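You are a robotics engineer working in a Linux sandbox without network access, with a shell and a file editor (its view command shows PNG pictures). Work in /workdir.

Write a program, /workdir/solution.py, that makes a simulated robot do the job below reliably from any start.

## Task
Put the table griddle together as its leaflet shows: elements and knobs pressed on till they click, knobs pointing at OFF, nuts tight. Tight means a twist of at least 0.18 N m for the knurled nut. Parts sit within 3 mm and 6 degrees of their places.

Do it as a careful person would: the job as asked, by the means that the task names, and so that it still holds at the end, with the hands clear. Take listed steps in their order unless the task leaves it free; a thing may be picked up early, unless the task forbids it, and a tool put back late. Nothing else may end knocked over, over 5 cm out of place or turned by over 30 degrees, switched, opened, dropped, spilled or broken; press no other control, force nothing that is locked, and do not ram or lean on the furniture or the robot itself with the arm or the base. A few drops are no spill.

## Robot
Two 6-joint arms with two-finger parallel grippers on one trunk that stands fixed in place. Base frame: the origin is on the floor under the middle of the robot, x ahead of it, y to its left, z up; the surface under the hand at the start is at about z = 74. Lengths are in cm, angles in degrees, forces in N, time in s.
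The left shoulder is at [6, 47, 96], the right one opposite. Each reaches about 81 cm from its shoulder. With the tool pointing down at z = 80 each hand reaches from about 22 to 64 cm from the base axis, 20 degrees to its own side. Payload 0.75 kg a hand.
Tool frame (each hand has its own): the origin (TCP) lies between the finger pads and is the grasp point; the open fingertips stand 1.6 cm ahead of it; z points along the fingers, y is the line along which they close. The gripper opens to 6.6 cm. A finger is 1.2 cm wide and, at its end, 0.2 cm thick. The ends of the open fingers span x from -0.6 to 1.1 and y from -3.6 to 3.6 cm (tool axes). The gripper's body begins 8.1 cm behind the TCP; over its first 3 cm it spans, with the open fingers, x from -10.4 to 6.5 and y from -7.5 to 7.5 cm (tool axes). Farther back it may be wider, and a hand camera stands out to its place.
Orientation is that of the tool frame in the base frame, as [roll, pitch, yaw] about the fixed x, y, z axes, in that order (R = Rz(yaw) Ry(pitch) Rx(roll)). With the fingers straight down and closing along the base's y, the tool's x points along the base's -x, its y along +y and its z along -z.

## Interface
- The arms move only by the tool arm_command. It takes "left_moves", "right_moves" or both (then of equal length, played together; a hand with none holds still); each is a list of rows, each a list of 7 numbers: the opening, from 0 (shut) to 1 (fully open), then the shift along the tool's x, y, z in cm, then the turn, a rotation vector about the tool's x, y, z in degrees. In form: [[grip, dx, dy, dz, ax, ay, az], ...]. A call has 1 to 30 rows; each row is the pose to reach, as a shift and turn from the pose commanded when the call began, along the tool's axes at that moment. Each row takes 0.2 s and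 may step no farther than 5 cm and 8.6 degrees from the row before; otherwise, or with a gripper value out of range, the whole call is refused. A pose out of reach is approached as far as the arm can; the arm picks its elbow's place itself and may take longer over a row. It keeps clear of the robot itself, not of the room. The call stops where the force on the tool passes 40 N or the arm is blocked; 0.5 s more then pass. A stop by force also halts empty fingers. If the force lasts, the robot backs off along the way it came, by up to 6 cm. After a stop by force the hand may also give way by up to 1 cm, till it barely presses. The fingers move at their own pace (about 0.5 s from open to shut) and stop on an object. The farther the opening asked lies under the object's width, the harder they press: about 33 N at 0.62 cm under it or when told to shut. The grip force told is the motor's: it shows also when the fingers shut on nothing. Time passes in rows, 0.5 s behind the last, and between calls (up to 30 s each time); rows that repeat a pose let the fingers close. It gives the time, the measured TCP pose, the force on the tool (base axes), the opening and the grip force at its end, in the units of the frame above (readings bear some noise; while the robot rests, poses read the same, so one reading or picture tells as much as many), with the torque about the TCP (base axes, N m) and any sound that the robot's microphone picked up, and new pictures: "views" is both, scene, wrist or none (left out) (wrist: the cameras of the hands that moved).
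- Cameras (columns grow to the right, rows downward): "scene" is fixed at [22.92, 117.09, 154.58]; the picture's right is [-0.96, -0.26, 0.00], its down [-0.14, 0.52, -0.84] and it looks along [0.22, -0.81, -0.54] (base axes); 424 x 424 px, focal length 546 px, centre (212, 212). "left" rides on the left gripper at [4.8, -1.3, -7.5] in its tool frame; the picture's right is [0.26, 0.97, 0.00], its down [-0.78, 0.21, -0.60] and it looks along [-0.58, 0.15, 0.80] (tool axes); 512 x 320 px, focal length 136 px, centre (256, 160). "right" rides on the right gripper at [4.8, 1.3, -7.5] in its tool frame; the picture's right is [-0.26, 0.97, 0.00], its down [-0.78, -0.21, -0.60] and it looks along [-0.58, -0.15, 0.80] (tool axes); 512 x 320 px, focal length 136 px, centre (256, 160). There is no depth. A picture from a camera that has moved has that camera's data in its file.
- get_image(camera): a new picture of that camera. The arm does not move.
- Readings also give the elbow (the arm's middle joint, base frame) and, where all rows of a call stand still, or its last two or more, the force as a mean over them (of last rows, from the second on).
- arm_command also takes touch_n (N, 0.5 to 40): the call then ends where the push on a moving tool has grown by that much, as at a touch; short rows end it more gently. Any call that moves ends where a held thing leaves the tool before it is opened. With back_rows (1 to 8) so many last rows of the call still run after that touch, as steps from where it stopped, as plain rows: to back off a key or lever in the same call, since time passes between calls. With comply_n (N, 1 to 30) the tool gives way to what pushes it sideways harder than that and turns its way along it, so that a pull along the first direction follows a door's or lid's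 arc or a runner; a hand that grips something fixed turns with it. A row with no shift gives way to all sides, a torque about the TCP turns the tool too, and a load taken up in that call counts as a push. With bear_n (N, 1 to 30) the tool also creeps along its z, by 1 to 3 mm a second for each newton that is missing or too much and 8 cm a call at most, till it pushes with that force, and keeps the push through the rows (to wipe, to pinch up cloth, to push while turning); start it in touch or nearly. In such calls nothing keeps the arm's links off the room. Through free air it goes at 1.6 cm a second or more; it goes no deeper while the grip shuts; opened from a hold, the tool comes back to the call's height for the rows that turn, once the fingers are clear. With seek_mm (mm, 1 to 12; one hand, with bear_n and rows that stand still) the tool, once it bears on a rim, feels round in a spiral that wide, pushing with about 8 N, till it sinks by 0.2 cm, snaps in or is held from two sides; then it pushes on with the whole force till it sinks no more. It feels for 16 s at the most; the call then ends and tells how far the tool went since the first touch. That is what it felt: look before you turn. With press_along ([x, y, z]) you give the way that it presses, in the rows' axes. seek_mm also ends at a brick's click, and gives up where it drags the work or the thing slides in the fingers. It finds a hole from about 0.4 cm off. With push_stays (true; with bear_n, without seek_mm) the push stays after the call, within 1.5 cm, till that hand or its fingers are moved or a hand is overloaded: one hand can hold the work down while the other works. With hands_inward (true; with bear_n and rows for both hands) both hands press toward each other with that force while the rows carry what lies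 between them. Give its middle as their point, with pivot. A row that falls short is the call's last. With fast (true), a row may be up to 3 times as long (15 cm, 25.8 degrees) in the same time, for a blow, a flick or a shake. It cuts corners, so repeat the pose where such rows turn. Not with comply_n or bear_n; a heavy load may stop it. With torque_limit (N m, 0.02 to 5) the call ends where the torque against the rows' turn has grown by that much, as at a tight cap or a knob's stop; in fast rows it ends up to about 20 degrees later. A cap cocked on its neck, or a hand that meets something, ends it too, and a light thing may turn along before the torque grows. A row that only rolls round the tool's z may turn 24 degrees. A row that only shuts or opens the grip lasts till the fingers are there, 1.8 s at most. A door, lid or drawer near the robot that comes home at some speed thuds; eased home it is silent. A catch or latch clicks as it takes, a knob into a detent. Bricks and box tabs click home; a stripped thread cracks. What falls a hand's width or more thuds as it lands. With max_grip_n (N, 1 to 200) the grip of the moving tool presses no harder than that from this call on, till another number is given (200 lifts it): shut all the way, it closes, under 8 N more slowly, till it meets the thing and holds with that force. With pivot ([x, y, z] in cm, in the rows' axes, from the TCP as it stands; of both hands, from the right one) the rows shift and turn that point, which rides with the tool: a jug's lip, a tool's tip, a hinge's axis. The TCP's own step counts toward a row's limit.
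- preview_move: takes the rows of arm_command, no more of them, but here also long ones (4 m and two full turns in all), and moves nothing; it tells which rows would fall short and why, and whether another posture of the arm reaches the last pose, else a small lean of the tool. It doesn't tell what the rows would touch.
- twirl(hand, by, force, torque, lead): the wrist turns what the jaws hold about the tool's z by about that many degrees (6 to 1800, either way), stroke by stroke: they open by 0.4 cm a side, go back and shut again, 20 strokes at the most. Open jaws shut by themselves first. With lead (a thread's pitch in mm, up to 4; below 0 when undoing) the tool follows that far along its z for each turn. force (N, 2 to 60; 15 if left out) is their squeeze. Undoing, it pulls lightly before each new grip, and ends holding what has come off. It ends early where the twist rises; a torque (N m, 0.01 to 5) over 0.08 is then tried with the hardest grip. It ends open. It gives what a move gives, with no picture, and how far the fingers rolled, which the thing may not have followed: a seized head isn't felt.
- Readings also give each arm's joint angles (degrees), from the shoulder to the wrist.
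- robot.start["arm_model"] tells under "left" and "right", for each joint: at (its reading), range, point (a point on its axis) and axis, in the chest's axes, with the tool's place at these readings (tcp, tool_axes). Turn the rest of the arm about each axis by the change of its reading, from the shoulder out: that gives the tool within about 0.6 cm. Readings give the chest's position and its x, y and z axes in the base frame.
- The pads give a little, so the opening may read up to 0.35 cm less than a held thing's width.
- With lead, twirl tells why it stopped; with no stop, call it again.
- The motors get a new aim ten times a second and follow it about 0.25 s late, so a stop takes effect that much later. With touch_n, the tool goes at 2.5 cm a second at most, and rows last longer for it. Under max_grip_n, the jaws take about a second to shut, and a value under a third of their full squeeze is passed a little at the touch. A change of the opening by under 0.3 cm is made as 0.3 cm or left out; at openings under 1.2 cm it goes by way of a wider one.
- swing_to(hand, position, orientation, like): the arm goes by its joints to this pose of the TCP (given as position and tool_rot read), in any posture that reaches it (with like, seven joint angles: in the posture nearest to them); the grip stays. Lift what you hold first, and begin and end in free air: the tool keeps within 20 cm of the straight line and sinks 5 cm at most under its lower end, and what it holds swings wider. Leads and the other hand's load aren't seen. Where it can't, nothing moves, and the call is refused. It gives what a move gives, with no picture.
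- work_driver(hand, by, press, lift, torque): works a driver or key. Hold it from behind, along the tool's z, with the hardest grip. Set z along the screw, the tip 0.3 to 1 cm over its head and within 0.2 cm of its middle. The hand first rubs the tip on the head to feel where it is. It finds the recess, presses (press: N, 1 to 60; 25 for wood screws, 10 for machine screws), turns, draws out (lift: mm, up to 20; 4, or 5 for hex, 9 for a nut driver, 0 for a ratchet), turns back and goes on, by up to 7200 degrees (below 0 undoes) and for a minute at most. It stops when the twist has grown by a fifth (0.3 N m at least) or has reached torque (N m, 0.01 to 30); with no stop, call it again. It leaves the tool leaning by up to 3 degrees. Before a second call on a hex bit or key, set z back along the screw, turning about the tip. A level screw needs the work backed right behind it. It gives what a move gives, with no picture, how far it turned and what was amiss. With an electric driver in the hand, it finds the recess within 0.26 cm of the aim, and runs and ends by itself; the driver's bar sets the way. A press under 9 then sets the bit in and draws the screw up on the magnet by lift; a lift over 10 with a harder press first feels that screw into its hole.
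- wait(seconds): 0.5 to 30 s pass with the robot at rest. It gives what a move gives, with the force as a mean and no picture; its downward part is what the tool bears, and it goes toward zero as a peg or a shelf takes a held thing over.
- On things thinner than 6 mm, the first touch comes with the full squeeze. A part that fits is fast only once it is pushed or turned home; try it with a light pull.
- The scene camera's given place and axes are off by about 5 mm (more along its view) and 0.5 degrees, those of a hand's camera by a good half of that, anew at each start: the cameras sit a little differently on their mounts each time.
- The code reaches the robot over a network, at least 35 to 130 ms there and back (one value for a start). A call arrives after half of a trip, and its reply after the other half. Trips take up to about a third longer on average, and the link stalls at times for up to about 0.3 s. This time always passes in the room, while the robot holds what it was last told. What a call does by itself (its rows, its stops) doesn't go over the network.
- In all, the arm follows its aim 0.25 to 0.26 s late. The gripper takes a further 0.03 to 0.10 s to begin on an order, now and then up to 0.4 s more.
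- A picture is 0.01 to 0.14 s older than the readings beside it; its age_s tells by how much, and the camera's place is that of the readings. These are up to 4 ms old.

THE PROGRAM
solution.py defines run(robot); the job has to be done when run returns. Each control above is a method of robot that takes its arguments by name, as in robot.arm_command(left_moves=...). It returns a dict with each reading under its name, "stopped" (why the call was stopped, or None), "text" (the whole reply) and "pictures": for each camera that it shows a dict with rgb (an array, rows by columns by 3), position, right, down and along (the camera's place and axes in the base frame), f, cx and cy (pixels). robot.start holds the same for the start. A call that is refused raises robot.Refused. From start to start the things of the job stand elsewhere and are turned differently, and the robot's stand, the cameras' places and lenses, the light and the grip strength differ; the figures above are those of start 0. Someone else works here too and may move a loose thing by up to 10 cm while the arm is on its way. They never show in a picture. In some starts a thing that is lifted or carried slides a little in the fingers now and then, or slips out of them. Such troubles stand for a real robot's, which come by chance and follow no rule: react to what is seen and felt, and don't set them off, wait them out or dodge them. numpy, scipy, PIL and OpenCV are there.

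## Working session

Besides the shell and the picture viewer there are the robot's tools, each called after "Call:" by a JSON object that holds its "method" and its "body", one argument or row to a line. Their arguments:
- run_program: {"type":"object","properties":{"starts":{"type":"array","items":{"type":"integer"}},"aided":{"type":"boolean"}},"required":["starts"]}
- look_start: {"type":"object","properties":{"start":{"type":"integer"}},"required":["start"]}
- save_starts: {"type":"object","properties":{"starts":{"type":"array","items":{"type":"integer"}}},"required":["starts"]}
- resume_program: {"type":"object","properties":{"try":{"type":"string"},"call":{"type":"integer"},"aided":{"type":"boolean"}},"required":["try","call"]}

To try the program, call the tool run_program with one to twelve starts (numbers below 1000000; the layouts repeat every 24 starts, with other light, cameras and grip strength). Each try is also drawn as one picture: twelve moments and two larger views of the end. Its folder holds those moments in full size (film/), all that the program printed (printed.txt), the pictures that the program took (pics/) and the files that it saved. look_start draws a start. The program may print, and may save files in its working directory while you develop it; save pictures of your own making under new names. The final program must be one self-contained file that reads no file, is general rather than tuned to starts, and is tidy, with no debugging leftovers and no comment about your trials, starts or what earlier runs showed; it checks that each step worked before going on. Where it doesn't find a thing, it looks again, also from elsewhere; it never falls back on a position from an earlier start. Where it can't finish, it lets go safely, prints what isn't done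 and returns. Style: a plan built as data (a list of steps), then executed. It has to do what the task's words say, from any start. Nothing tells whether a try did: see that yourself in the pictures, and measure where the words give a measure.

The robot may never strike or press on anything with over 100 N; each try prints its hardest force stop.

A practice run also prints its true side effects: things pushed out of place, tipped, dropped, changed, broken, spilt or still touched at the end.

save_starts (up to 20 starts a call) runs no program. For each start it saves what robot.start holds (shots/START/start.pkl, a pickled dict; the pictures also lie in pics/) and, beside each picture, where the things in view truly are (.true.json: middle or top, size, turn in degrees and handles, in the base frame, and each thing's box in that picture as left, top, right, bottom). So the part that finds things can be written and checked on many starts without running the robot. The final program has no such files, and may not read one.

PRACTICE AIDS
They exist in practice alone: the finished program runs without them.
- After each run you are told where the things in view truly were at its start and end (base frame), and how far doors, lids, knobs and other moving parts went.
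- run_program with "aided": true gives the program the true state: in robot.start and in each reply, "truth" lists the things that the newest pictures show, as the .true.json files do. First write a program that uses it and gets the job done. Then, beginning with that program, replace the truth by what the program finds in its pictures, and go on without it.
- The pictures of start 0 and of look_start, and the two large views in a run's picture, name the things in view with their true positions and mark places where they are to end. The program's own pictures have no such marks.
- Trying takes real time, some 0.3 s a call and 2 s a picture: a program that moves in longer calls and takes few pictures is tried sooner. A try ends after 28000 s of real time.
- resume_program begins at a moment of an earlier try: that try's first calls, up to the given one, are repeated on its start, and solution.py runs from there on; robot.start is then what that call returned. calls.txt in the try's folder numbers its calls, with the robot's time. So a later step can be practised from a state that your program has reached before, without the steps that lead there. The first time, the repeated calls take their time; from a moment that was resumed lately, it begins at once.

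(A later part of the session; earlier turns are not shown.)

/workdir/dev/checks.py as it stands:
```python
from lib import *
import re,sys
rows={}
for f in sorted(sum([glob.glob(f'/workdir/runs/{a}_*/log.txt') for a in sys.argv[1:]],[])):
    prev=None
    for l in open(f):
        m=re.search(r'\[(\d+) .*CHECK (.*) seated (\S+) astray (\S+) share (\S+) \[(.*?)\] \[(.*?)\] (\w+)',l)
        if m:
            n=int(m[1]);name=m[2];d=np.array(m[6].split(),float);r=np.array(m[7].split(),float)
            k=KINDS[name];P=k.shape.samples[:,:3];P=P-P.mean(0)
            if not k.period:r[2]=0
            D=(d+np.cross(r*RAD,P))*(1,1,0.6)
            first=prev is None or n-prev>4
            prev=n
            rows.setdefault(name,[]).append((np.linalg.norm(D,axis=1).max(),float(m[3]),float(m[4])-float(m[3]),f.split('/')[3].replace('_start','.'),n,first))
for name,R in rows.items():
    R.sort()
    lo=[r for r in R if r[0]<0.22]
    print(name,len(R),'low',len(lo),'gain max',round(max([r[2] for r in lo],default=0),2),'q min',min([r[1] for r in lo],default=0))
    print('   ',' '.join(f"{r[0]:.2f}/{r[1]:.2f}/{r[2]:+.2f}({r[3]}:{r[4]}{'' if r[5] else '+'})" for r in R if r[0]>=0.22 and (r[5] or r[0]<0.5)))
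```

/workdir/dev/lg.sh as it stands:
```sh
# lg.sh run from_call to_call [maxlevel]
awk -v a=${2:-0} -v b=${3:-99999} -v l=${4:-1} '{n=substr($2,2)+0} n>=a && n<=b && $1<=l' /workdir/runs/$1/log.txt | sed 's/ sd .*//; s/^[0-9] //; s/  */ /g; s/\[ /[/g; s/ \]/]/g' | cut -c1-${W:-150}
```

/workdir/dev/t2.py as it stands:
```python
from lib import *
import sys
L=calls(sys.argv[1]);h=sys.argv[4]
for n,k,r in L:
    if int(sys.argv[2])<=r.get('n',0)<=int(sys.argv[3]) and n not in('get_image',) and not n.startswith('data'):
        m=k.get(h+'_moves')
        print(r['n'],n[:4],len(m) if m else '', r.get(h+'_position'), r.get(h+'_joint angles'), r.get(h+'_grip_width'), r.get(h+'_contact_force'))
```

```bash
cd /workdir/dev; cat src/f_arm.py src/g_kinds.py
```

```text
# --------------------------------------------------------------------------------------
# The arms. Poses are where the tool truly is; aims are the joint angles it is told.
# --------------------------------------------------------------------------------------

ROW_CM, ROW_DEGREES, ROW_ROLL, ROWS_PER_CALL = 4.8, 8.3, 23.0, 30
ROLL = np.eye(6)[5]
STIFFNESS = np.array([105.0, 460.0, 395.0, 135.0, 80.0, 18.0])  # N cm for each degree

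# Friction leaves each joint about this far from its aim after it moved up or down its range.
# The arm's weight adds a sag that grows as it reaches out.
LAGS = np.array([(-0.13, 0.08, 0.13, -0.12, -0.3, -0.13), (0.13, 1.6, 0.6, 0.17, 0.08, 0.13)])
SAG = np.array([0.0, 0.6, 0.34, 0.0, 0.0, 0.0])
RUN_UP = np.array([0.3, 0.0, 0.6, 0.4, 0.3, 0.4])


class Trouble(Exception):
    """A step did not work out as planned."""


class Missing(Trouble):
    """A thing is not seen where it was."""

    def __init__(self, thing):
        super().__init__(f"the {thing.name} is not seen where it should be")
        self.thing = thing


class Impasse(Trouble):
    """Trying again would not help."""


class Arm:
    def __init__(self, robot, hand):
        self.robot, self.hand = robot, hand
        self.side = 1 if hand == "left" else -1
        self.friction = LAGS.copy()
        self.mishaps = []
        self.opening = OPEN
        self.load = self.held = self.gripped = self.origin = None
        self.clicks = 0
        self.read(robot.start)
        self.aim, self.aim_known = self.joints, False
        picture = Picture(robot.start["pictures"][hand])
        self.known = Calibration(hand, inverse(tool_pose(hand, self.joints)) @ picture.pose)

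    def read(self, reply):
        pose = shift(*reply[self.hand + "_position"])
        pose[:3, :3] = Rotation.from_euler("xyz", reply[self.hand + "_tool_rot"], True).as_matrix()
        self.joints = joints_for(self.hand, pose)
        self.width = reply[self.hand + "_grip_width"]
        self.clicks += "snap" in reply["text"] or "click" in reply["text"]
        self.force = np.array(reply[self.hand + "_contact_force"])  #D

    @property
    def pose(self):
        return tool_pose(self.hand, self.joints + self.known.offsets)

    @property
    def lags(self):
        return self.lags_at(self.joints)

    def lags_at(self, joints):
        return self.friction + SAG * max(joints[1] / 60, 0) ** 3

    def joints_at(self, poses):
        return joints_for(self.hand, poses) - self.known.offsets

    def margin(self, poses):
        return joint_margin(self.joints_at(poses))

    def picture(self, masked=True):
        picture = Picture(self.robot.get_image(camera=self.hand)["pictures"][self.hand])
        picture.hand, picture.joints = self.hand, self.joints
        picture.pose = self.known.camera(self.joints)
        if masked:
            picture.covered = finger_mask(picture, self.known.mount, self.width)
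        picture.n = self.robot._n  #D
        return picture

    def lose_aim(self):
        """Rows count from the last aim. After a stop, that is only known roughly."""
        self.aim = np.clip(self.joints - self.lags.mean(axis=0), JOINT_LOW, JOINT_HIGH)
        self.aim_known = False

    def fix_aim(self):
        """In free air, sets the aim anew."""
        if not self.aim_known:
            pose = tool_pose(self.hand, self.aim)
            like = np.insert(self.aim * (-self.side, 1, 1, -self.side, 1, -self.side), 2, 0)
            angles = Rotation.from_matrix(pose[:3, :3]).as_euler("xyz", degrees=True)
            try:
                self.read(self.robot.swing_to(hand=self.hand, position=pose[:3, 3].tolist(),
                                              orientation=angles.tolist(), like=like.tolist()))
            except self.robot.Refused:
                return
            self.aim_known = True

    def line(self, start, end, speed):
        """Joint readings, a row apart, that take the tool straight from one to another."""
        first, last = tool_pose(self.hand, start), tool_pose(self.hand, end)
        swing = norm((jacobian(self.hand, (start + end) / 2) @ (end - start))[3:])
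        rows = int(max(norm((last - first)[:3, 3]) / (0.2 * speed), swing / 7.5)) + 1
        steps = np.r_[0.4, np.ones(rows - 1), 0.5, 0.15] if rows > 2 else np.ones(rows)
        path = []
        for part in np.cumsum(steps) / steps.sum():
            between = start + part * (end - start)
            pose = tool_pose(self.hand, between)
            pose[:3, 3] = (first + part * (last - first))[:3, 3]
            joints = between + wrap(joints_for(self.hand, pose) - between)
            path.append(np.clip(joints, JOINT_LOW, JOINT_HIGH))
        return path

    def aims_for(self, path, least=0.02):
        """The aims that draw the joints along a path in spite of their friction."""
        aims, aim, reached = [], self.aim, self.joints
        for joints in path:
            moves = np.abs(joints - reached) > least
            aim = np.where(moves, joints - np.where(joints > reached, *self.lags_at(joints)), aim)
            reached = np.where(moves, joints, reached)
            aims.append(aim)
        return aims

    def track(self, *poses, speed=20.0):
        """The aims that go straight from pose to pose through free air."""
        path = [self.joints]
        for pose in poses:
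            path += self.line(path[-1], self.joints_at(pose), speed)
        return self.aims_for(path[1:] + path[-1:])

    def move(self, *poses, speed=20.0, opening=None):
        self.play(self.track(*poses, speed=speed), opening)

    def glide(self, poses, speed):
        """Goes along closely spaced poses, speeding up and slowing down gently."""
        poses = np.array([self.pose, *poses])
        steps = [to_twist(inverse(a) @ b) for a, b in zip(poses, poses[1:])]
        rows = np.cumsum([0] + [max(norm(step[:3]) / (0.2 * speed), norm(step[3:]) / 7, 1e-6) for step in steps])
        paces = np.r_[0.25, 0.5, 0.75, np.ones(max(int(rows[-1]) - 2, 0)), 0.75, 0.5, 0.25, 0]
        times = np.cumsum(paces) / paces.sum() * rows[-1]
        self.play(self.aims_for(np.array([np.interp(times, rows, joint) for joint in self.joints_at(poses).T]).T))

    def play(self, aims, opening=None):
        if opening is not None:
            self.opening = opening
        play_together({self: aims})

    def grip(self, opening):
        self.play([self.aim] * 2, opening)

    def slopes(self, point):
        """How a point of the tool shifts, and the tool turns, for one degree of each joint."""
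        slopes = adjoint(shift(*-point)) @ jacobian(self.hand, self.joints + self.known.offsets)
        return np.kron(np.eye(2), self.pose[:3, :3]) @ slopes

    def error(self, pose, point):
        """The shift of a point of the tool, and the turn, that would take it to a pose."""
        now = self.pose
        return np.r_[carry(pose, point) - carry(now, point), to_twist(pose @ inverse(now))[3:]]

    def strain(self, force, point=BITE):
        """How far the aims must lie beyond the joints to put a force on a point of the tool."""
        return self.slopes(point)[:3].T @ force / RAD / STIFFNESS

    def steps(self, point, way):
        """The joint steps that shift a point of the tool a short way while the elbow rests."""
        slopes = self.slopes(point) * np.c_[[1, 1, 1, 0.02, 0.02, 0.1]] * (1, 1, 0, 1, 1, 1)
        return np.linalg.pinv(slopes, 1e-5)[:, :3] @ way

    def approach(self, pose, point=BITE, clear=0.0, beyond=0.0):
        """Comes down on a pose precisely: every joint takes a run-up and slows down.

        Over the last clear cm the way is straight down. Beyond is for feeling what lies there.
        """
        goal, down = self.joints_at(pose), self.steps(point, -UP)
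        ways = np.where(down < -0.02, -1, 1)
        path = [self.joints - down * max(clear + 0.6 + self.error(pose, point)[2], 0)]
        for left in (1, 1, 0.65, 0.4, 0.2, 0.07, 0):
            path.append(goal - down * (clear + 0.7 * left) - ways * RUN_UP * left)
        for left in np.linspace(1, 0, int(np.ceil((clear + beyond) / 0.22)) + 1)[1:]:
            path.append(goal + down * (beyond - (clear + beyond) * left ** 1.4))
        self.play(self.aims_for(path, 1e-6))
        if not beyond:
            slot = (ways < 0) * 1, range(6)
            self.friction[slot] += 0.3 * np.clip(self.joints - self.aim - self.lags[slot], -0.3, 0.3)
        note(3, "approach", self.error(pose, point), "lag", self.joints - self.aim, "F", self.force)  #D

    def arrive(self, pose, clear):
        """Approaches a pose, and again if the first time leaves the fingers off their place."""
        drift = np.zeros(3)
        for _ in range(3):
            self.approach(shift(*drift) @ pose, clear=clear)
            error = self.error(pose, BITE)[:3]
            if norm(error) > 1.0:
                raise Trouble("the hand does not get to its place")
            if norm(error * (0.5, 0.5, 1)) < 0.17:
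                return
            drift += 0.4 * error

    def land(self, pose, point):
        """Comes down short of a pose, and goes on in small steps until something bears the tool."""
        self.approach(raised(pose, 0.35), point, 0.3, 0.05)
        start = self.error(pose, point)[2]
        for way in np.arange(0.1, 1.2, 0.1):
            self.ramp(self.steps(point, -0.1 * UP), 1)
            note(3, "land", way, self.error(pose, point)[2] - start, self.force)  #D
            if self.error(pose, point)[2] - start < way - 0.13:
                return

    def ramp(self, steps, rows, **options):
        """Moves the aims on by some steps, evenly."""
        play_together({self: np.linspace(self.aim, self.aim + steps, rows + 1)[1:]}, **options)

    def relax(self):
        """Stops pushing."""
        self.ramp(self.joints - self.lags.mean(axis=0) - self.aim, 2)

    def bear(self, force, point=BITE):
        """Presses down with about this force on what the tool touches."""
        strain = self.strain(-force * UP, point)
        self.ramp(self.joints + strain - np.where(strain > 0, *self.lags) - self.aim, 4)

    def sway(self, force):
        """Leans to all sides in turn, and twists a little to and fro."""
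        angles = np.arange(12) * np.pi / 3
        self.play([self.aim + self.strain(force * np.array([np.cos(angle), np.sin(angle), 0]))
                   + ROLL * 0.7 * force * np.sin(angle / 2) for angle in angles] + [self.aim])


def play_together(tracks, **options):
    """Sends aims for one arm or both. Rows too long for one step are split."""
    arms, rows = list(tracks), [np.array([arm.aim for arm in tracks])]
    for row in range(max(map(len, tracks.values()))):
        ahead = [np.clip([track[min(row, len(track) - 1)] for track in tracks.values()],
                         JOINT_LOW - 0.6, JOINT_HIGH + 0.6)]
        while ahead:
            steps = [to_twist(inverse(tool_pose(arm.hand, old)) @ tool_pose(arm.hand, new))
                     for arm, old, new in zip(arms, rows[-1], ahead[-1])]
            if all(norm(step[:3]) < ROW_CM and norm(step[3:]) < (ROW_DEGREES if norm(step[:5]) > 1e-6 else ROW_ROLL)
                   for step in steps):
                rows.append(ahead.pop())
            else:
                ahead.append((rows[-1] + ahead[-1]) / 2)
    for first in range(1, len(rows), ROWS_PER_CALL):
        batch, moves = np.array(rows[first:first + ROWS_PER_CALL]), {}
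        for arm, aims in zip(arms, np.swapaxes(batch, 0, 1)):
            back, grip = inverse(tool_pose(arm.hand, arm.aim)), min(arm.opening / OPEN, 1.0)
            moves[arm.hand + "_moves"] = [
                np.r_[grip, to_twist(back @ tool_pose(arm.hand, aim))].tolist() for aim in aims]
        reply = arms[0].robot.arm_command(**moves, **options)
        for arm, aim in zip(arms, batch[-1]):
            arm.read(reply)
            arm.aim = aim
            if reply["stopped"] or f"{arm.hand} hand out of reach" in reply["text"]:
                arm.lose_aim()
        if reply["stopped"]:
            raise Trouble(f"the arm stopped ({reply['stopped']})")
# --------------------------------------------------------------------------------------
# The kinds of things: how each is recognised, gripped and fitted.
# --------------------------------------------------------------------------------------

ANY = (-9, 9)


@dataclass
class Grip:
    """The tool's pose in a thing's frame. A skewed grip turns the thing square as it closes."""
    pose: np.ndarray
    width: float
    cost: float = 0.0
    skew: float = 0.0
    up: np.ndarray = field(default_factory=UP.copy)

    def square(self):
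        point = carry(self.pose, BITE)
        return Grip(shift(*point) @ turn(*-self.skew * self.up) @ shift(*-point) @ self.pose, self.width)

    @property
    def opening(self):
        angle = abs(self.skew) * RAD
        return min(self.width / np.cos(angle) + 2.2 * np.tan(angle) + 1.3, OPEN)


@dataclass(eq=False)
class Kind:
    shape: Shape
    period: float = 360.0       # the turn after which it looks the same; 0 if it is round
    sure: float = 0.55          # a fit of this quality leaves no doubt
    tints: tuple = (ANY,) * 3   # the ranges of its tint
    bites: tuple = ()           # x, y, height of the fingertips, yaw, width, cost
    lean: float = 48.0          # how far the tool may lean in a grip
    entry: float = 0.0          # how far above its seat it first meets the base
    play: float = 0.08          # how far off it may be and still go in
    rim: float = 0.0            # how far above its seat the fingertips have to stay
    fixing: str = "lay"         # lay, slot, click or screw
    bulk: float = 1.0           # how hard it is to find a spot to set it down
    pats: tuple = ()            # like the bites, for pressing it home with the fingertips
    toppled: tuple = ()         # the postures in which it may lie after a fall, with their bites

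    @property
    def bed(self):
        """How far it has to sink at its seat's mouth to show that it is going in."""
        return 0.33 if self.fixing == "screw" else min(0.7 * self.entry, 0.62)

    def yaws(self):
        return np.arange(0, 360, self.period or 20)

    def drop(self, grip_pose):
        """How far above its seat the fingers have to let go of it."""
        return max(self.rim - carry(grip_pose, TIPS)[:, 2].min(), 0)

    def postures(self):
        return [np.eye(4)] + [posture for posture, _ in self.toppled]

    def grips(self, skews=(0,), posture=0):
        """The grips for one of its postures."""
        grips, is_round = [], not self.period and not posture
        for (x, y, height, yaw, width, cost), side, lean, skew in itertools.product(
                self.toppled[posture - 1][1] if posture else self.bites, self.yaws() if is_round else (0, 180),
                np.arange(-self.lean, self.lean + 1, 6), (0,) if is_round else skews):
            bite = BITE * (0.2 if self.fixing == "screw" else 1, 1, 1)
            pose = flat_pose(x, y, 0, yaw + side + skew) @ turn(y=lean) @ DOWN @ shift(*-bite)
            pose = inverse(self.postures()[posture]) @ raised(pose, height - carry(pose, TIPS)[:, 2].min())
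            grips.append(Grip(pose, width, cost + (lean / 24) ** 2 + abs(skew) / 6, skew, self.postures()[posture][2, :3]))
        return grips


def rest_shape():
    shape = slab_shape(3.5, 0.7, 1.17, step=0.2)
    shape.samples[shape.samples[:, 2] > 1.16, 7] = LIT
    return shape


def plate_kind(ribbed):
    return Kind(plate_shape(ribbed), 360, 0.58, ((-9, -0.1), ANY, ANY),
                [(0, -5.69, 0.95, 0, 0.6, 0)], 42, DECK - LEDGE, bulk=6)


def guard_kind(half):
    return Kind(guard_shape(half), 180, 0.5, lean=36, entry=DECK - GROOVE, fixing="slot", bulk=20,
                bites=[(x, 0, 4.6, 0, 0.27, abs(x) / 4) for x in (0, -3, 3)])


KINDS = {
    "base": Kind(base_shape()),
    "leaflet": Kind(leaflet_shape(), bulk=20),
    "rack": Kind(rack_shape(), 360, 0.47, bulk=20),
    "flat plate": plate_kind(False),
    "ribbed plate": plate_kind(True),
    "heating element": Kind(element_shape(), 360, 0.62, ((-9, 0), ANY, ANY),
                            [(0, 0.1, 0.45, 90, 3.6, 0)], 42, 0.65, 0.06, fixing="click", bulk=6,
                            pats=[(0, 0, 1.47, yaw, 0, 0) for yaw in (0, 45, 90, 135)]),
    "side handle": Kind(slab_shape(1.7, 4.8, 1.4, DARK, (-3.2, 0, 3.2)), 180, 0.56,
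                        ((-9, -0.2), (0.12, 9), ANY),
                        [(0, y, 0.75, 90, 3.4, abs(y)) for y in (0, -2.5, 2.5)], 48, 2.5, 0.06, 1.45,
                        pats=[(0, 0, 1.4, 0, 4.0, 0), (0, 0, 1.4, 90, 2.0, 3)]),
    "grease cup": Kind(cup_shape(), 180, 0.56, ((-9, -0.2), ANY, ANY),
                       [(0, 0, 1.75, 0, 3.4, 0.7), (0, 0, 1.75, 90, 5.2, 0)], 42, DECK - WELL),
    "pin block": Kind(slab_shape(1.38, 3.2, 2.1, EITHER, (-2, 2), DARK), 180, 0.6,
                      ((-0.4, 0.5), (0.1, 9), (0.15, 9)),
                      [(0, y, 0.9, 90, 2.76, abs(y) / 2) for y in (0, -1.5, 1.5)]),
    "ceramic rest": Kind(rest_shape(), 180, 0.6, ((0.12, 9), (-0.12, 0.12), (-0.15, 0.15)),
                         [(x, 0, 0.55, 0, 1.4, abs(x) / 2) for x in (0, -2, 2)], 48, 0.6, 0.12, 0.62, bulk=1.5),
    "knob": Kind(knob_shape(), 360, 0.53, ((-9, -0.3), ANY, ANY),
                 [(0, 0, 1.2, 90, 0.9, 0), (0, 0, 1.2, 0, 3.13, 0.7)], 42, 0.9, 0.06, fixing="click",
                 pats=[(0, 0, 2.35, 90, 0, 0)]),
    "lock pin": Kind(pin_shape(), 0, 0.57, (ANY, ANY, (0.2, 9)),
                     [(0, 0, 2.05, 0, 1.56, 0)], 48, 1.7, rim=1.75,
                     toppled=[(shift(-2.6, 0, 0.78) @ turn(y=90), [(0, 0, 0.2, 0, 1.56, 0)])]),
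    "knurled nut": Kind(nut_shape(), 0, 0.52, (ANY, (-0.2, 0.2), (-0.25, 0.25)),
                        [(0, 0, 0.35, 0, 2.54, 0)], 48, 1.1, 0.06, fixing="screw"),
    "short guard": guard_kind(6.0),
    "long guard": guard_kind(12.5),
}

# What the table holds besides the base and the guards in their rack; one plate is ribbed.
INVENTORY = {"rack": 1, "flat plate": 2, "heating element": 2, "side handle": 2, "grease cup": 1,
             "pin block": 1, "ceramic rest": 2, "knob": 3, "lock pin": 2, "knurled nut": 2}
```

```bash
cd /workdir/dev; W=220 sh lg.sh 030_start52 596 625 3 | tail -40; python t2.py 030_start52 596 622 left
```

```text
[596 1028s] measure knurled nut q 0.73 share 0.72 surprise 1.81 [0.08 0.01 0.03 0.17 -3.07 0.01]
[596 1028s] measure base q 0.79 share 0.17 surprise 0.4 [0.03 -0. 0.03 0.06 0. 0.08]
[597 1032s] approach [-0.05 0.03 0.6 -0.05 0.1 -0.06] lag [-0.23 -0.19 0.16 0.04 0.14 -0.] F [-3. 4.2 8.6]
[597 1032s] peck 0 offset [0. 0.] at [0.05 -0.03 0.5 0.05 -0.1 0.06] sunk 0.6 of 0.33
[604 1042s] approach [0.07 -0.15 0.08 -0.26 0.03 -0.22] lag [-0.24 0.22 0.38 0.13 0.08 -0.21] F [-0.3 0.6 1.]
[607 1051s] SAID arm_command stopped in row 9 (left hand): the torque grew by the amount asked; the commanded pose is now the measured one []
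[607 1051s] spin [0.12 0.05 -0.3] 2.43 -28.38 -0.03
[614 1063s] approach [-0.28 0.12 -1.5 0.86 0.58 -0.04] lag [-0.01 -1.34 -0.17 -0.12 1.01 0.36] F [-4. 6.4 25.8]
[620 1072s] approach [-0.09 0.11 -1.49 0.87 0.59 0.24] lag [-0.13 -1.66 0.17 -0.13 0.88 0.46] F [-6.7 7.8 25.8]
597 arm_ 14 [36.49, 10.42, 82.13] [52.3, 36.9, 0.0, 82.0, -5.6, 65.5, -14.8] 2.43 [-3.0, 4.2, 8.6]
598 arm_ 2 [36.48, 10.41, 82.13] [52.3, 36.9, 0.0, 81.9, -5.5, 65.6, -14.8] 2.43 [-1.9, 3.3, -4.0]
599 arm_ 2 [36.41, 10.43, 82.14] [52.4, 36.9, 0.0, 81.9, -5.7, 65.7, -14.6] 4.02 [-0.3, 0.6, 0.2]
600 arm_ 2 [36.42, 10.43, 82.14] [52.4, 36.9, 0.0, 81.9, -5.7, 65.7, -14.6] 4.02 [0.4, 0.6, -0.7]
601 arm_ 2 [36.42, 10.43, 82.15] [52.4, 36.9, 0.0, 81.9, -5.7, 65.8, -14.6] 4.02 [0.6, -0.4, -0.6]
602 arm_ 6 [36.31, 10.58, 84.57] [52.5, 34.6, 0.0, 81.0, -5.6, 69.2, -14.7] 4.02 [1.5, -2.0, -2.9]
603 arm_ 2 [36.49, 10.67, 84.26] [52.1, 34.7, 0.0, 81.4, -5.3, 68.4, -15.1] 4.02 [0.3, 0.3, 2.5]
604 arm_ 15 [36.37, 10.59, 81.55] [52.3, 37.2, 0.0, 82.7, -5.6, 64.7, -14.6] 4.02 [-0.3, 0.6, 1.0]
605 arm_ 14 [36.48, 10.57, 81.39] [52.2, 37.4, 0.0, 82.5, -5.5, 64.5, 154.9] 4.02 [1.2, -1.0, 2.4]
606 arm_ 2 [36.43, 10.53, 81.38] [52.3, 37.4, 0.0, 82.5, -5.5, 64.4, 154.9] 2.48 [-1.0, 1.0, 2.1]
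607 arm_ 20 [36.55, 10.49, 81.33] [52.2, 37.6, 0.0, 82.3, -5.6, 64.4, 28.3] 2.43 [-0.9, 0.8, 0.9]
608 arm_ 2 [36.89, 11.09, 81.4] [51.6, 37.6, 0.0, 82.3, -6.0, 65.1, 28.6] 3.94 [-1.9, 4.8, 6.0]
609 arm_ 2 [36.88, 11.13, 81.41] [51.6, 37.5, 0.0, 82.3, -6.1, 65.2, 29.1] 4.0 [-0.9, 0.7, 3.7]
610 arm_ 2 [36.88, 11.14, 81.42] [51.6, 37.5, 0.0, 82.4, -6.1, 65.2, 29.3] 4.0 [1.3, 0.0, 1.2]
611 arm_ 6 [35.7, 11.51, 81.75] [52.5, 37.6, 0.0, 81.9, -5.9, 69.1, 30.7] 4.13 [4.6, -10.5, -25.3]
612 swin  [35.71, 11.46, 81.85] [52.5, 37.5, 0.0, 81.7, -5.8, 69.3, 30.2] 4.1 [3.5, -8.7, -23.6]
613 arm_ 9 [36.43, 10.45, 83.83] [52.2, 35.4, 0.0, 81.0, -5.2, 68.3, -14.8] 4.02 [1.6, -3.4, -2.8]
614 arm_ 15 [36.71, 10.34, 83.12] [52.1, 35.7, 0.0, 82.0, -5.4, 65.7, -15.2] 4.05 [-4.0, 6.4, 25.8]
615 arm_ 2 [36.71, 10.33, 83.12] [52.1, 35.6, 0.0, 82.0, -5.4, 65.6, -15.2] 4.05 [-4.1, 6.1, 25.8]
616 arm_ 2 [36.68, 10.31, 83.12] [52.1, 35.7, 0.0, 81.9, -5.3, 65.7, -15.3] 4.02 [-0.1, 0.2, 4.2]
617 arm_ 2 [36.68, 10.31, 83.13] [52.1, 35.6, 0.0, 81.9, -5.3, 65.7, -15.3] 4.02 [0.2, 0.3, 1.9]
618 arm_ 3 [36.62, 10.4, 84.26] [52.1, 34.7, 0.0, 81.3, -5.2, 67.6, -15.2] 4.02 [1.2, -2.0, -2.8]
619 arm_ 2 [36.53, 10.56, 83.99] [52.1, 35.0, 0.0, 81.3, -5.3, 68.0, -15.2] 4.02 [-1.6, 1.7, 0.8]
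620 arm_ 15 [36.52, 10.35, 83.11] [52.2, 35.5, 0.0, 82.3, -5.4, 65.6, -15.3] 4.05 [-6.7, 7.8, 25.8]
621 arm_ 2 [36.53, 10.34, 83.11] [52.2, 35.5, 0.0, 82.3, -5.4, 65.6, -15.3] 4.05 [-6.4, 8.1, 25.6]
622 arm_ 2 [36.49, 10.32, 83.1] [52.3, 35.5, 0.0, 82.2, -5.3, 65.7, -15.5] 4.02 [-0.6, 1.0, 4.0]
```

```bash
cd /workdir/runs/030_start52; ls film pics | tail -30; cd /workdir/dev; python t2.py 030_start52 622 640 left; python - <<'E'
from PIL import Image
import glob
f=sorted(glob.glob('/workdir/runs/030_start52/film/*'));print(f, Image.open(f[-1]).size)
E
```

```text
586_left.json
586_left.png
589_left.json
589_left.png
603_left.json
603_left.png
607_right.json
607_right.png
609_right.json
609_right.png
613_right.json
613_right.png
615_right.json
615_right.png
617_right.json
617_right.png
626_right.json
626_right.png
634_right.json
634_right.png
637_left.json
637_left.png
639_left.json
639_left.png
644_left.json
644_left.png
646_left.json
646_left.png
648_left.json
648_left.png
622 arm_ 2 [36.49, 10.32, 83.1] [52.3, 35.5, 0.0, 82.2, -5.3, 65.7, -15.5] 4.02 [-0.6, 1.0, 4.0]
623 arm_ 2 [36.49, 10.32, 83.11] [52.3, 35.5, 0.0, 82.2, -5.3, 65.7, -15.5] 4.02 [-0.4, 0.7, 0.3]
624 arm_ 3 [36.42, 10.46, 84.35] [52.3, 34.5, 0.0, 81.4, -5.3, 68.1, -15.2] 4.02 [1.6, -0.1, -2.2]
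625 arm_ 2 [36.44, 10.55, 83.95] [52.3, 35.1, 0.0, 81.2, -5.5, 68.3, -14.9] 4.02 [-3.4, 4.0, 0.5]
626 arm_ 15 [36.51, 10.28, 83.14] [52.3, 35.5, 0.0, 82.2, -5.4, 65.5, -15.2] 4.05 [-6.6, 9.8, 24.9]
627 arm_ 2 [36.51, 10.28, 83.14] [52.3, 35.5, 0.0, 82.2, -5.4, 65.5, -15.2] 4.05 [-8.2, 9.4, 26.0]
628 arm_ 2 [36.48, 10.26, 83.13] [52.3, 35.6, 0.0, 82.0, -5.3, 65.9, -15.4] 4.02 [-0.7, 2.7, 3.3]
629 arm_ 2 [36.48, 10.25, 83.14] [52.3, 35.6, 0.0, 82.0, -5.3, 65.9, -15.4] 4.02 [-1.9, 2.4, 0.6]
630 arm_ 3 [36.42, 10.37, 84.26] [52.3, 34.9, 0.0, 81.0, -5.3, 68.4, -15.2] 4.02 [0.7, -0.6, -3.0]
631 arm_ 2 [36.56, 10.57, 83.59] [52.2, 35.5, 0.0, 81.2, -5.6, 67.8, -14.9] 4.02 [-1.7, 0.3, 1.3]
632 arm_ 15 [36.48, 10.22, 83.11] [52.3, 35.6, 0.0, 82.1, -5.2, 65.6, -15.2] 4.08 [-6.3, 7.1, 28.4]
633 arm_ 2 [36.49, 10.22, 83.11] [52.3, 35.6, 0.0, 82.1, -5.2, 65.6, -15.2] 4.08 [-6.3, 6.4, 27.1]
634 arm_ 2 [36.44, 10.19, 83.11] [52.4, 35.6, 0.0, 82.1, -5.2, 65.6, -15.2] 4.02 [0.0, 0.2, 3.4]
635 arm_ 2 [36.44, 10.2, 83.12] [52.4, 35.6, 0.0, 82.1, -5.1, 65.6, -15.2] 4.02 [0.2, 0.3, 1.6]
636 arm_ 3 [36.33, 10.37, 84.43] [52.4, 34.4, 0.0, 81.5, -5.1, 68.0, -15.0] 4.02 [1.4, -0.5, -2.7]
637 arm_ 2 [36.4, 10.64, 83.83] [52.2, 35.5, 0.0, 80.9, -5.3, 68.8, -15.1] 4.02 [-2.5, 4.0, 1.2]
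638 arm_ 15 [36.59, 10.32, 83.14] [52.2, 35.6, 0.0, 82.1, -5.3, 65.6, -15.4] 4.08 [-8.5, 11.6, 27.8]
639 arm_ 2 [36.6, 10.31, 83.14] [52.2, 35.6, 0.0, 82.1, -5.3, 65.6, -15.4] 4.08 [-7.7, 10.5, 29.0]
640 arm_ 2 [36.57, 10.29, 83.14] [52.2, 35.6, 0.0, 82.0, -5.2, 65.7, -15.6] 4.02 [-1.7, 2.2, 3.1]
['/workdir/runs/030_start52/film/00_0s.png', '/workdir/runs/030_start52/film/01_33s.png', '/workdir/runs/030_start52/film/02_70s.png', '/workdir/runs/030_start52/film/03_144s.png', '/workdir/runs/030_start52/film/04_204s.png', '/workdir/runs/030_start52/film/05_283s.png', '/workdir/runs/030_start52/film/06_435s.png', '/workdir/runs/030_start52/film/07_608s.png', '/workdir/runs/030_start52/film/08_793s.png', '/workdir/runs/030_start52/film/09_929s.png', '/workdir/runs/030_start52/film/10_1089s.png', '/workdir/runs/030_start52/film/11_1210s.png'] (640, 400)
```

View /workdir/runs/030_start52/film.png

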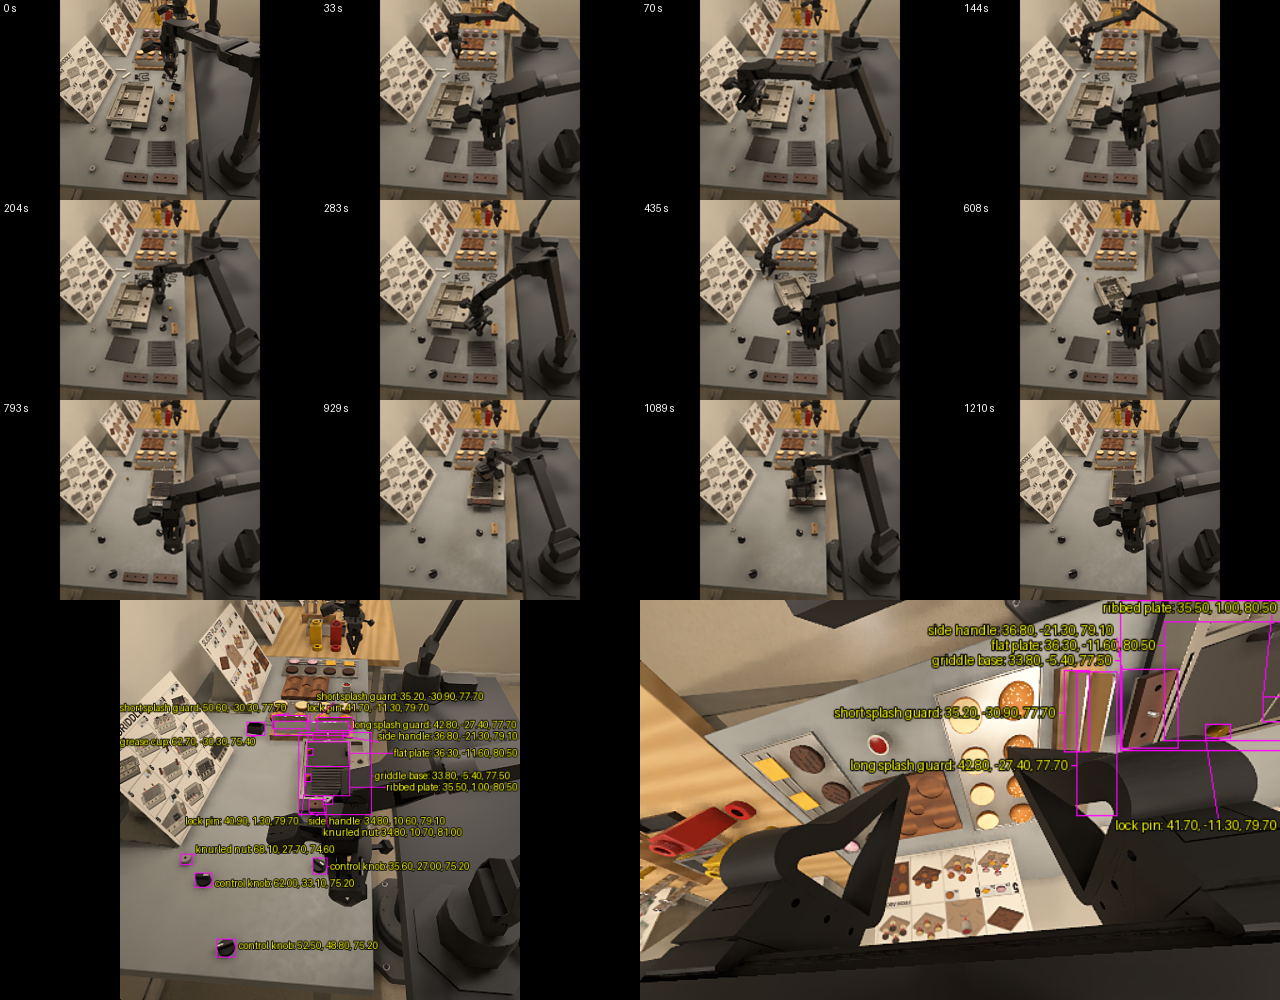

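```bash
cd /workdir/dev; sed -n 1,75p src/c_parts.py; cat src/m_plan.py; grep -n "BITE\s*=\|TIPS\s*=" src/*.py; grep -h " spin \| twirl " ../runs/029_start5[01]/log.txt ../runs/030_start{48,49,59}/log.txt | sed 's/  */ /g; s/\[ /[/g' | awk '{printf "%s %s %s %s |", $4, $5,$6,$7; if ($4=="twirl") print $9}'
```

```text
# --------------------------------------------------------------------------------------
# The griddle's parts. Each has its origin under its middle; the base's y runs to its rear.
# --------------------------------------------------------------------------------------

TABLE = 74.0
DECK, LEDGE, WELL, BRACKET, GROOVE, SOCKET, FLOOR = 5.8, 5.2, 4.4, 4.4, 4.4, 3.4, 2.25
BAY, MIDDLE, STUD = 6.305, 2.05, 16.0
SPINDLES = ((2.1, -7.55), (-3.7, -7.55), (-9.5, -7.55))


def base_shape():
    shape = Shape(step=0.3)
    shape.rect(-14.1, 14.1, -9.85, 9.85, DECK)
    shape.rect(-14.1, 14.1, -9.85, 9.85, 1.6, BRIGHT)
    shape.rect(-12.6, 12.6, -4.255, 8.35, DECK)
    shape.rect(-12.6, 12.6, -3.65, 6.745, FLOOR, weight=0.5)
    shape.rect(-12.58, 12.58, 8.93, 9.28, DECK, DARK)
    shape.rect(7.31, 12.67, -8.845, -5.245, DECK)
    shape.rect(7.31, 12.67, -8.845, -5.245, WELL, weight=0.5)
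    for solid in ((-14.1, 14.1, -9.85, 9.85, 1.6, FLOOR), (-14.1, 14.1, -9.85, -4.255, 1.6, WELL),
                  (-14.1, 7.31, -9.85, -4.255, 1.6, DECK), (6, 14.1, -9.85, -8.845, 1.6, DECK),
                  (6, 14.1, -5.245, -4.255, 1.6, DECK), (12.67, 14.1, -9.85, -4.255, 1.6, DECK),
                  (-14.1, 14.1, 8.35, 9.85, 1.6, DECK), (-14.1, 14.1, 6.745, 9.85, 1.6, LEDGE),
                  (-14.1, 14.1, -4.8, -3.65, 1.6, LEDGE), (-0.107, 0.107, -4.255, 8.35, 1.6, 5.74)):
        shape.solid(*solid)
    for y in (-3.65, 6.745):
        shape.line((-12.6, y, LEDGE), (12.6, y, LEDGE))
    for side in (-1, 1):
        bay = side * BAY
        shape.solid(side * 12.6, side * 14.1, -5.0, 9.85, 1.6, DECK)
        shape.line((side * 0.107, -4.255, 5.74), (side * 0.107, 8.35, 5.74))
        shape.rect(*sorted((side * 13.17, side * 13.54)), -4.02, 8.12, DECK, DARK)
        shape.rect(bay - 3.65, bay + 3.65, -2.5, -0.68, 2.8, weight=0.3)
        shape.rect(bay - 3.83, bay + 3.83, -2.69, -0.49, 2.8, weight=0.3)
        shape.box(bay - 1.88, bay + 1.88, 4.06, 6.23, FLOOR, SOCKET)
        shape.rect(bay - 0.35, bay + 0.35, 7.2, 7.9, LEDGE, DARK, 2)
        for end in (-1, 1):
            shape.cylinder(bay + end * 0.9, 5.155, 0.23, SOCKET, 4.05, DARK, 0.6, 1)
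            shape.cylinder(side * STUD, MIDDLE + end * 3.2, 0.29, BRACKET, 5.1, weight=0.5)
        shape.cylinder(side * STUD, MIDDLE, 0.3, BRACKET, 6.9, weight=0.5)
        shape.solid(side * 14.1, side * 17.55, -2.7, 6.8, 4.1, BRACKET)
        shape.line((side * 17.55, -2.7, BRACKET), (side * 17.55, 6.8, BRACKET))
        for y in (-2.7, 6.8):
            shape.line((side * 14.1, y, BRACKET), (side * 17.55, y, BRACKET))
    for x, y in SPINDLES:
        shape.ring(x, y, 5.9, 0.915, DARK, 2)
        shape.rect(x - 0.13, x + 0.13, -5.7, -5.2, DECK, DARK)
        shape.cylinder(x, y, 0.3, DECK, 6.78, weight=0.5)
    return shape


def slab_shape(x, y, height, tone=EITHER, holes=(), hole_tone=EITHER, step=0.25):
    shape = Shape(tone, step)
    shape.box(-x, x, -y, y, 0, height, foot=1 if tone else 0.5)
    for hole in holes:
        shape.ring(0, hole, height, 0.345, hole_tone, 1.5)
    return shape


def plate_shape(ribbed):
    shape = slab_shape(6.145, 6.225, 0.58, DARK, (5.52,), step=0.3)
    shape.box(-1.68, 1.68, -5.98, -5.4, 0.58, 2.6)
    for x in np.arange(-4, 5) * 1.263 if ribbed else ():
        shape.tube((x, -4.2, 0.66), (x, 4.2, 0.66), 0.08, weight=0.1)
    return shape


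def element_shape():
    """The origin is under the middle of the plug."""
    shape = slab_shape(1.8, 0.98, 1.47, DARK, step=0.3)
    corners = np.array([(1.305, -0.98), (1.305, -2.016), (4.016, -2.016), (4.016, -8.043),
                        (1.406, -8.043), (1.406, -3.824), (0, -3.824)])
    path = [corners[0]]
    for a, b, c, radius in zip(corners, corners[1:], corners[2:], (0.54,) + 4 * (0.854,)):
        path += [b + radius * (unit(a - b) * (1 - np.sin(angle)) + unit(c - b) * (1 - np.cos(angle)))
# --------------------------------------------------------------------------------------
# The plan: the leaflet's steps in their order, each part with its seat in the base's frame.
# --------------------------------------------------------------------------------------


def make_plan(base):
    """The steps of the job. Between its stages the base may be drawn to where room has come free."""
    left, right = sides = np.sign(base.pose[1, 0]) * np.array([1, -1])
    stages = [
        [Seat("ceramic rest", shift(side * BAY, -1.59, FLOOR)) for side in sides]
        + [Seat("heating element", shift(right * BAY, 5.155, SOCKET))],
        [Seat("heating element", shift(left * BAY, 5.155, SOCKET))],
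        [Seat("ribbed plate", shift(-6.33, MIDDLE, LEDGE)), Seat("flat plate", shift(6.33, MIDDLE, LEDGE))]
        + [Seat("lock pin", shift(side * 6.32, 7.56, 4.1)) for side in sides]
        + [Seat("side handle", shift(side * STUD, MIDDLE, BRACKET)) for side in sides]
        + [Seat("knurled nut", shift(side * STUD, MIDDLE, DECK)) for side in sides]
        + [Seat("short guard", flat_pose(side * 13.355, MIDDLE, GROOVE, 90)) for side in sides]
        + [Seat("long guard", shift(0, 9.105, GROOVE)), Seat("grease cup", shift(9.99, -7.045, WELL))]
        + [Seat("knob", shift(x, y, 5.95)) for x, y in SPINDLES]]
    plan = []
    for k, seats in enumerate(stages):
        plan.append(("draw the base within reach", Fitter.draw_base, (stages[k:],)))
        plan += [(f"fit a {seat.name}", Fitter.fit, (seat.name, seat.pose)) for seat in seats]
    return plan + [("push the base back", Fitter.return_base, ()),
                   ("put the pin block back", Fitter.return_block, ())]


def run(robot):
    robot = Rec(robot)  #D
    if "RESUME" in globals(): Fitter.__init__ = Fitter.survey = lambda *a: None  #D
    fitter = Fitter(robot)
    plan = [("the whole job", None, ())]
    fitter, done = resume(robot, RESUME) if "RESUME" in globals() else (fitter, 1)  #D
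    try:
        fitter.survey()
        plan = make_plan(fitter.world.base)
        del plan[:done - 1]  #D
        while plan:
            checkpoint(fitter, 25 - len(plan))  #D
            if 25 - len(plan) == globals().get("LAST"): return  #D
            _, action, arguments = plan[0]
            action(fitter, *arguments)
            plan.pop(0)
        note(0, "== all done, cpu", _time.process_time())  #D
    except (Trouble, robot.Refused) as trouble:
        print(f"Stopped, because {trouble}. Not done:", "; ".join(step[0] for step in plan))
        note(0, "STOPPED", trouble)  #D
        with suppress(Trouble, robot.Refused):
            fitter.empty_hands()
    for arm in fitter.arms:
        with suppress(Trouble, robot.Refused):
            if arm.load:
                fitter.let_go(arm)
            fitter.park(arm)
src/c_hand.py:6:BITE = np.array([0.25, 0.0, 1.0])
src/c_hand.py:7:TIPS = np.array([(-0.4, 0, TIP), (0.9, 0, TIP)])
spin [0.08 -0.08 -0.25] |spin [-0.05 -0.05 -0.11] |spin [-0.06 -0.09 -0.15] |spin [-0.06 -0.09 -0.15] |spin [-0.04 -0.1 -0.14] |spin [0.02 -0.13 -0.13] |spin [0. -0.11 -0.12] |spin [0.28 0.02 -0.13] |SAID twirl the twist |twirl [-0.04 -0.09 -0.12] |7.0
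spin [-0.05 0.12 -0.21] |spin [-0.02 0.07 -0.2 |spin [0.07 0.03 -0.12] |spin [0.03 0.05 -0.18] |spin [0.09 0.13 -0.18] |spin [0.08 0.09 -0.19] |spin [0.06 0.04 -0.17] |spin [0.08 0.06 -0.19] |spin [0.09 0.12 -0.19] |SAID twirl the twist |twirl [0.02 -0. -0.15] |41.0
spin [-0.02 -0.03 -0.3 |spin [-0.1 -0.16 -0.4 |spin [-0.1 -0.16 -0.33] |spin [-0.09 -0.12 -0.4 |spin [-0.12 -0.2 -0.32] |spin [-0.09 -0.14 -0.39] |spin [-0.07 -0.1 -0.46] |spin [0.23 -0.72 -0.29] |SAID twirl the twist |twirl [-0.19 -0.46 -0.02] |10.0
spin [0.24 -0.02 -0.08] |spin [0.2 -0.03 -0.05] |spin [0.25 0.07 -0.06] |spin [0.17 0. -0.08] |spin [0.18 -0.03 -0.06] |SAID twirl ['fingers rolled: |twirl [0.17 0.32 0.04] |90.0
spin [0.02 -0.21 -0.07] |SAID twirl ['fingers rolled: |twirl [0.11 0.3 0.06] |90.0
spin [-0.11 -0.23 -0.05] |SAID twirl ['fingers rolled: |twirl [0.12 0.38 0.02] |90.0
spin [-0. -0.22 -0.05] |SAID twirl ['fingers rolled: |twirl [0.14 0.21 0.12] |90.0
spin [-0.3 -0.12 -0.06] |SAID twirl ['fingers rolled: |twirl [0.18 0.3 0.02] |90.0
spin [-0.79 -0.42 -0.07] |SAID twirl ['fingers rolled: |twirl [0.23 0.5 0.25] |90.0
spin [0.16 -0.03 -0.05] |SAID twirl ['fingers rolled: |twirl [0.25 0.58 0.08] |90.0
spin [0.15 -0.04 -0.07] |SAID twirl ['fingers rolled: |twirl [0.25 0.71 0.05] |90.0
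spin [0.22 -0.07 -0.05] |SAID twirl the twist |twirl [-0.68 0.07 0.2 |3.65
spin [-0.01 -0.05 -0.32] |spin [0.1 -0.08 -0.34] |spin [-0.03 -0.06 -0.11] |spin [0.03 -0.1 -0.18] |spin [0.01 -0.09 -0.28] |spin [-0. -0.07 -0.28] |spin [-0.02 -0.09 -0.27] |spin [-0.05 -0.05 -0.3 |SAID twirl the twist |twirl [-0.01 -0.07 -0.31] |22.0
spin [-0.05 -0.01 -0.2 |spin [-0.03 -0. -0.24] |spin [-0.01 0.06 -0.25] |spin [0.02 0.1 -0.26] |spin [0.01 0.09 -0.27] |spin [0.01 0.08 -0.25] |spin [0. 0.06 -0.29] |spin [0.06 -0.25 -0.27] |SAID twirl the twist |twirl [-0.21 -0.39 -0.26] |23.0
spin [0.07 -0.29 -0.08] |spin [0.03 -0.26 -0.1 |spin [0.11 -0.3 -0.15] |spin [0.03 -0.28 -0.1 |spin [0.09 -0.34 -0.11] |spin [0.05 -0.31 -0.1 |spin [0.09 -0.33 -0.17] |spin [0.21 -0.34 -0.1 |SAID twirl the twist |twirl [-0.57 0.09 0.1 |3.64
spin [0.01 0.09 -0.16] |spin [-0.03 0.04 -0.17] |spin [-0.02 0.02 -0.17] |spin [0.01 0.06 -0.17] |spin [-0.02 0.06 -0.17] |spin [-0.01 0.05 -0.15] |spin [-0.01 0.09 -0.17] |spin [-0.09 -0.1 -0.17] |SAID twirl the twist |twirl [-0.12 0.01 0. |3.86
spin [-0.11 0.07 -0.35] |spin [0.02 0.02 -0.42] |spin [-0.14 0.08 -0.45] |spin [-0.07 0.05 -0.41] |spin [0.04 0.02 -0.34] |spin [-0.04 0.06 -0.42] |spin [-0.07 0.04 -0.4 |spin [-0.42 -0.08 -0.4 |SAID twirl the twist |twirl [-0.08 0.03 -0.06] |7.0
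spin [0.01 0.02 -0.21] |spin [-0.05 -0.02 -0.16] |spin [0.02 0.08 -0.17] |spin [0.05 0.14 -0.18] |spin [-0.03 -0.03 -0.18] |spin [-0. 0.06 -0.18] |spin [-0.05 -0.04 -0.19] |spin [0.03 0.02 -0.18] |spin [0.04 -0.16 -0.17] |SAID twirl the twist |twirl [-0.14 -0.17 0.03] |10.0
```

```bash
cd /workdir/dev; for s in 48 49 52 59; do echo "--- $s"; grep -n "TROUBLE\|STOPPED\|all done\|FOUND\|SLID True\|False$" ../runs/030_start$s/log.txt | sed 's/  */ /g; s/\[ /[/g' | cut -d: -f2- | cut -c1-170; done; python checks.py 030
```

```text
--- 48
0 [252 459s] TROUBLE the ceramic rest did not go in
0 [271 486s] FOUND ceramic rest [67.58 -21.8 73.98] 0.01
0 [457 799s] CHECK ribbed plate seated 0.68 astray 0.7 share 0.3 [-0.22 -0.33 0.24] [0.75 -0.07 -0.1 ] False
0 [878 1690s] CHECK long guard seated 0.38 astray 0.47 share 0.5 [0.02 0.88 0.51] [-1.05 0.09 0.6 ] False
0 [880 1693s] TROUBLE the base is not seen where it should be
0 [899 1743s] STOPPED the base was not found
--- 49
0 [328 569s] TROUBLE the arm stopped (stopped in row 6 (right hand): the held thing left the tool; the commanded pose is now the measured one)
0 [337 586s] FOUND heating element [34.56 -26.98 73.96] 0.03
1 [396 705s] SLID True 0.35 0.64 3.34 [0.2 0.07 1.24 -1.18 1.33 2.15]
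0 [559 1007s] CHECK side handle seated 0.74 astray 0.63 share 0.83 [-0.14 0.26 0.44] [-0.03 -1.44 -0.26] False
0 [748 1472s] CHECK short guard seated 0.76 astray 0.79 share 0.7 [-0.04 -0.12 0.5 ] [1. 0.24 -0.23] False
0 [769 1519s] CHECK short guard seated 0.74 astray 0.75 share 0.7 [-0.11 -0.01 0.57] [-0.57 0.27 -0.13] False
0 [814 1673s] CHECK long guard seated 0.61 astray 0.64 share 0.52 [-0.02 -0.25 0.51] [-3.18 0.18 -0.12] False
0 [816 1676s] CHECK long guard seated 0.6 astray 0.7 share 0.68 [0.02 -0.69 0.62] [-4.28 -2.32 0.12] False
0 [818 1680s] CHECK long guard seated 0.63 astray 0.63 share 0.2 [-0.01 -0.34 0.72] [-5.84 -2.57 0.32] False
0 [820 1686s] CHECK long guard seated 0.69 astray 0.66 share 0.21 [0.08 -0.31 0.35] [-6. -1.65 0.25] False
1 [858 1764s] SLID True 0.59 0.69 1.87 [-0.2 -0.07 0.49 -0.13 5.43 0.62]
0 [949 1915s] TROUBLE the arm stopped (stopped in row 3 (right hand): the arm was blocked (hand on something outside); the commanded pose is now the measured one)
0 [966 1950s] TROUBLE the arm stopped (stopped in row 4 (left hand): the arm was blocked (hand on something outside); the commanded pose is now the measured one)
0 [983 1986s] TROUBLE the arm stopped (stopped in row 4 (right hand): the arm was blocked (hand on something outside); the commanded pose is now the measured one)
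0 [1042 2085s] == all done, cpu 134.88
--- 52
0 [414 713s] CHECK ribbed plate seated 0.64 astray 0.73 share 0.3 [-0.15 -0.34 0.28] [0.98 0.02 0.11] False
0 [437 752s] CHECK flat plate seated 0.55 astray 0.78 share 0.16 [-0.09 -0.36 0.16] [1.27 0.16 0.39] False
0 [703 1203s] STOPPED the nut does not get tight
--- 59
0 [283 518s] TROUBLE the grease cup is not seen where it should be
0 [287 526s] FOUND grease cup [36.01 -24.82 73.98] 0.26
0 [512 953s] TROUBLE the arm stopped (stopped in row 7 (left hand): the held thing left the tool; the commanded pose is now the measured one)
0 [521 965s] FOUND side handle [37.7 45.08 74.08] 0.04
1 [558 1039s] SLID True 0.57 0.89 1.75 [-0.49 0.06 0.47 -0.55 1.52 -0.69]
0 [891 1809s] CHECK long guard seated 0.49 astray 0.53 share 0.52 [0.04 0.88 0.71] [-1.66 0.54 0.45] False
0 [893 1812s] TROUBLE the base is not seen where it should be
0 [912 1864s] STOPPED the base was not found
ceramic rest 8 low 6 gain max 0.03 q min 0.79
    0.31/0.81/+0.08(030.59:235) 0.32/0.72/+0.04(030.49:319)
heating element 8 low 8 gain max 0.01 q min 0.66
    
ribbed plate 5 low 3 gain max 0.03 q min 0.67
    0.45/0.68/+0.02(030.48:457) 0.45/0.64/+0.09(030.52:414)
flat plate 5 low 3 gain max 0.14 q min 0.58
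    0.26/0.73/+0.06(030.49:435) 0.47/0.55/+0.23(030.52:437)
lock pin 8 low 2 gain max 0.11 q min 0.64
    0.26/0.53/+0.07(030.48:507) 0.27/0.63/+0.05(030.59:458) 0.28/0.56/+0.07(030.49:478) 0.30/0.67/+0.07(030.52:459) 0.31/0.72/+0.08(030.52:499) 0.32/0.62/+0.07(030.49:456)
side handle 8 low 5 gain max 0.06 q min 0.6
    0.23/0.73/+0.00(030.59:550) 0.24/0.76/-0.03(030.59:607) 0.42/0.74/-0.11(030.49:559)
knurled nut 6 low 4 gain max -0.03 q min 0.77
    0.23/0.67/+0.04(030.49:725) 0.26/0.76/+0.06(030.48:714)
short guard 6 low 3 gain max 0.01 q min 0.75
    0.33/0.78/+0.02(030.48:856) 0.35/0.76/+0.03(030.49:748) 0.38/0.74/+0.01(030.49:769)
long guard 6 low 0 gain max 0 q min 0
    0.53/0.61/+0.03(030.49:814) 1.10/0.38/+0.09(030.48:878) 1.12/0.49/+0.04(030.59:891)
grease cup 1 low 0 gain max 0 q min 0
    0.26/0.69/+0.04(030.49:848)
knob 3 low 3 gain max 0.03 q min 0.64
    
```

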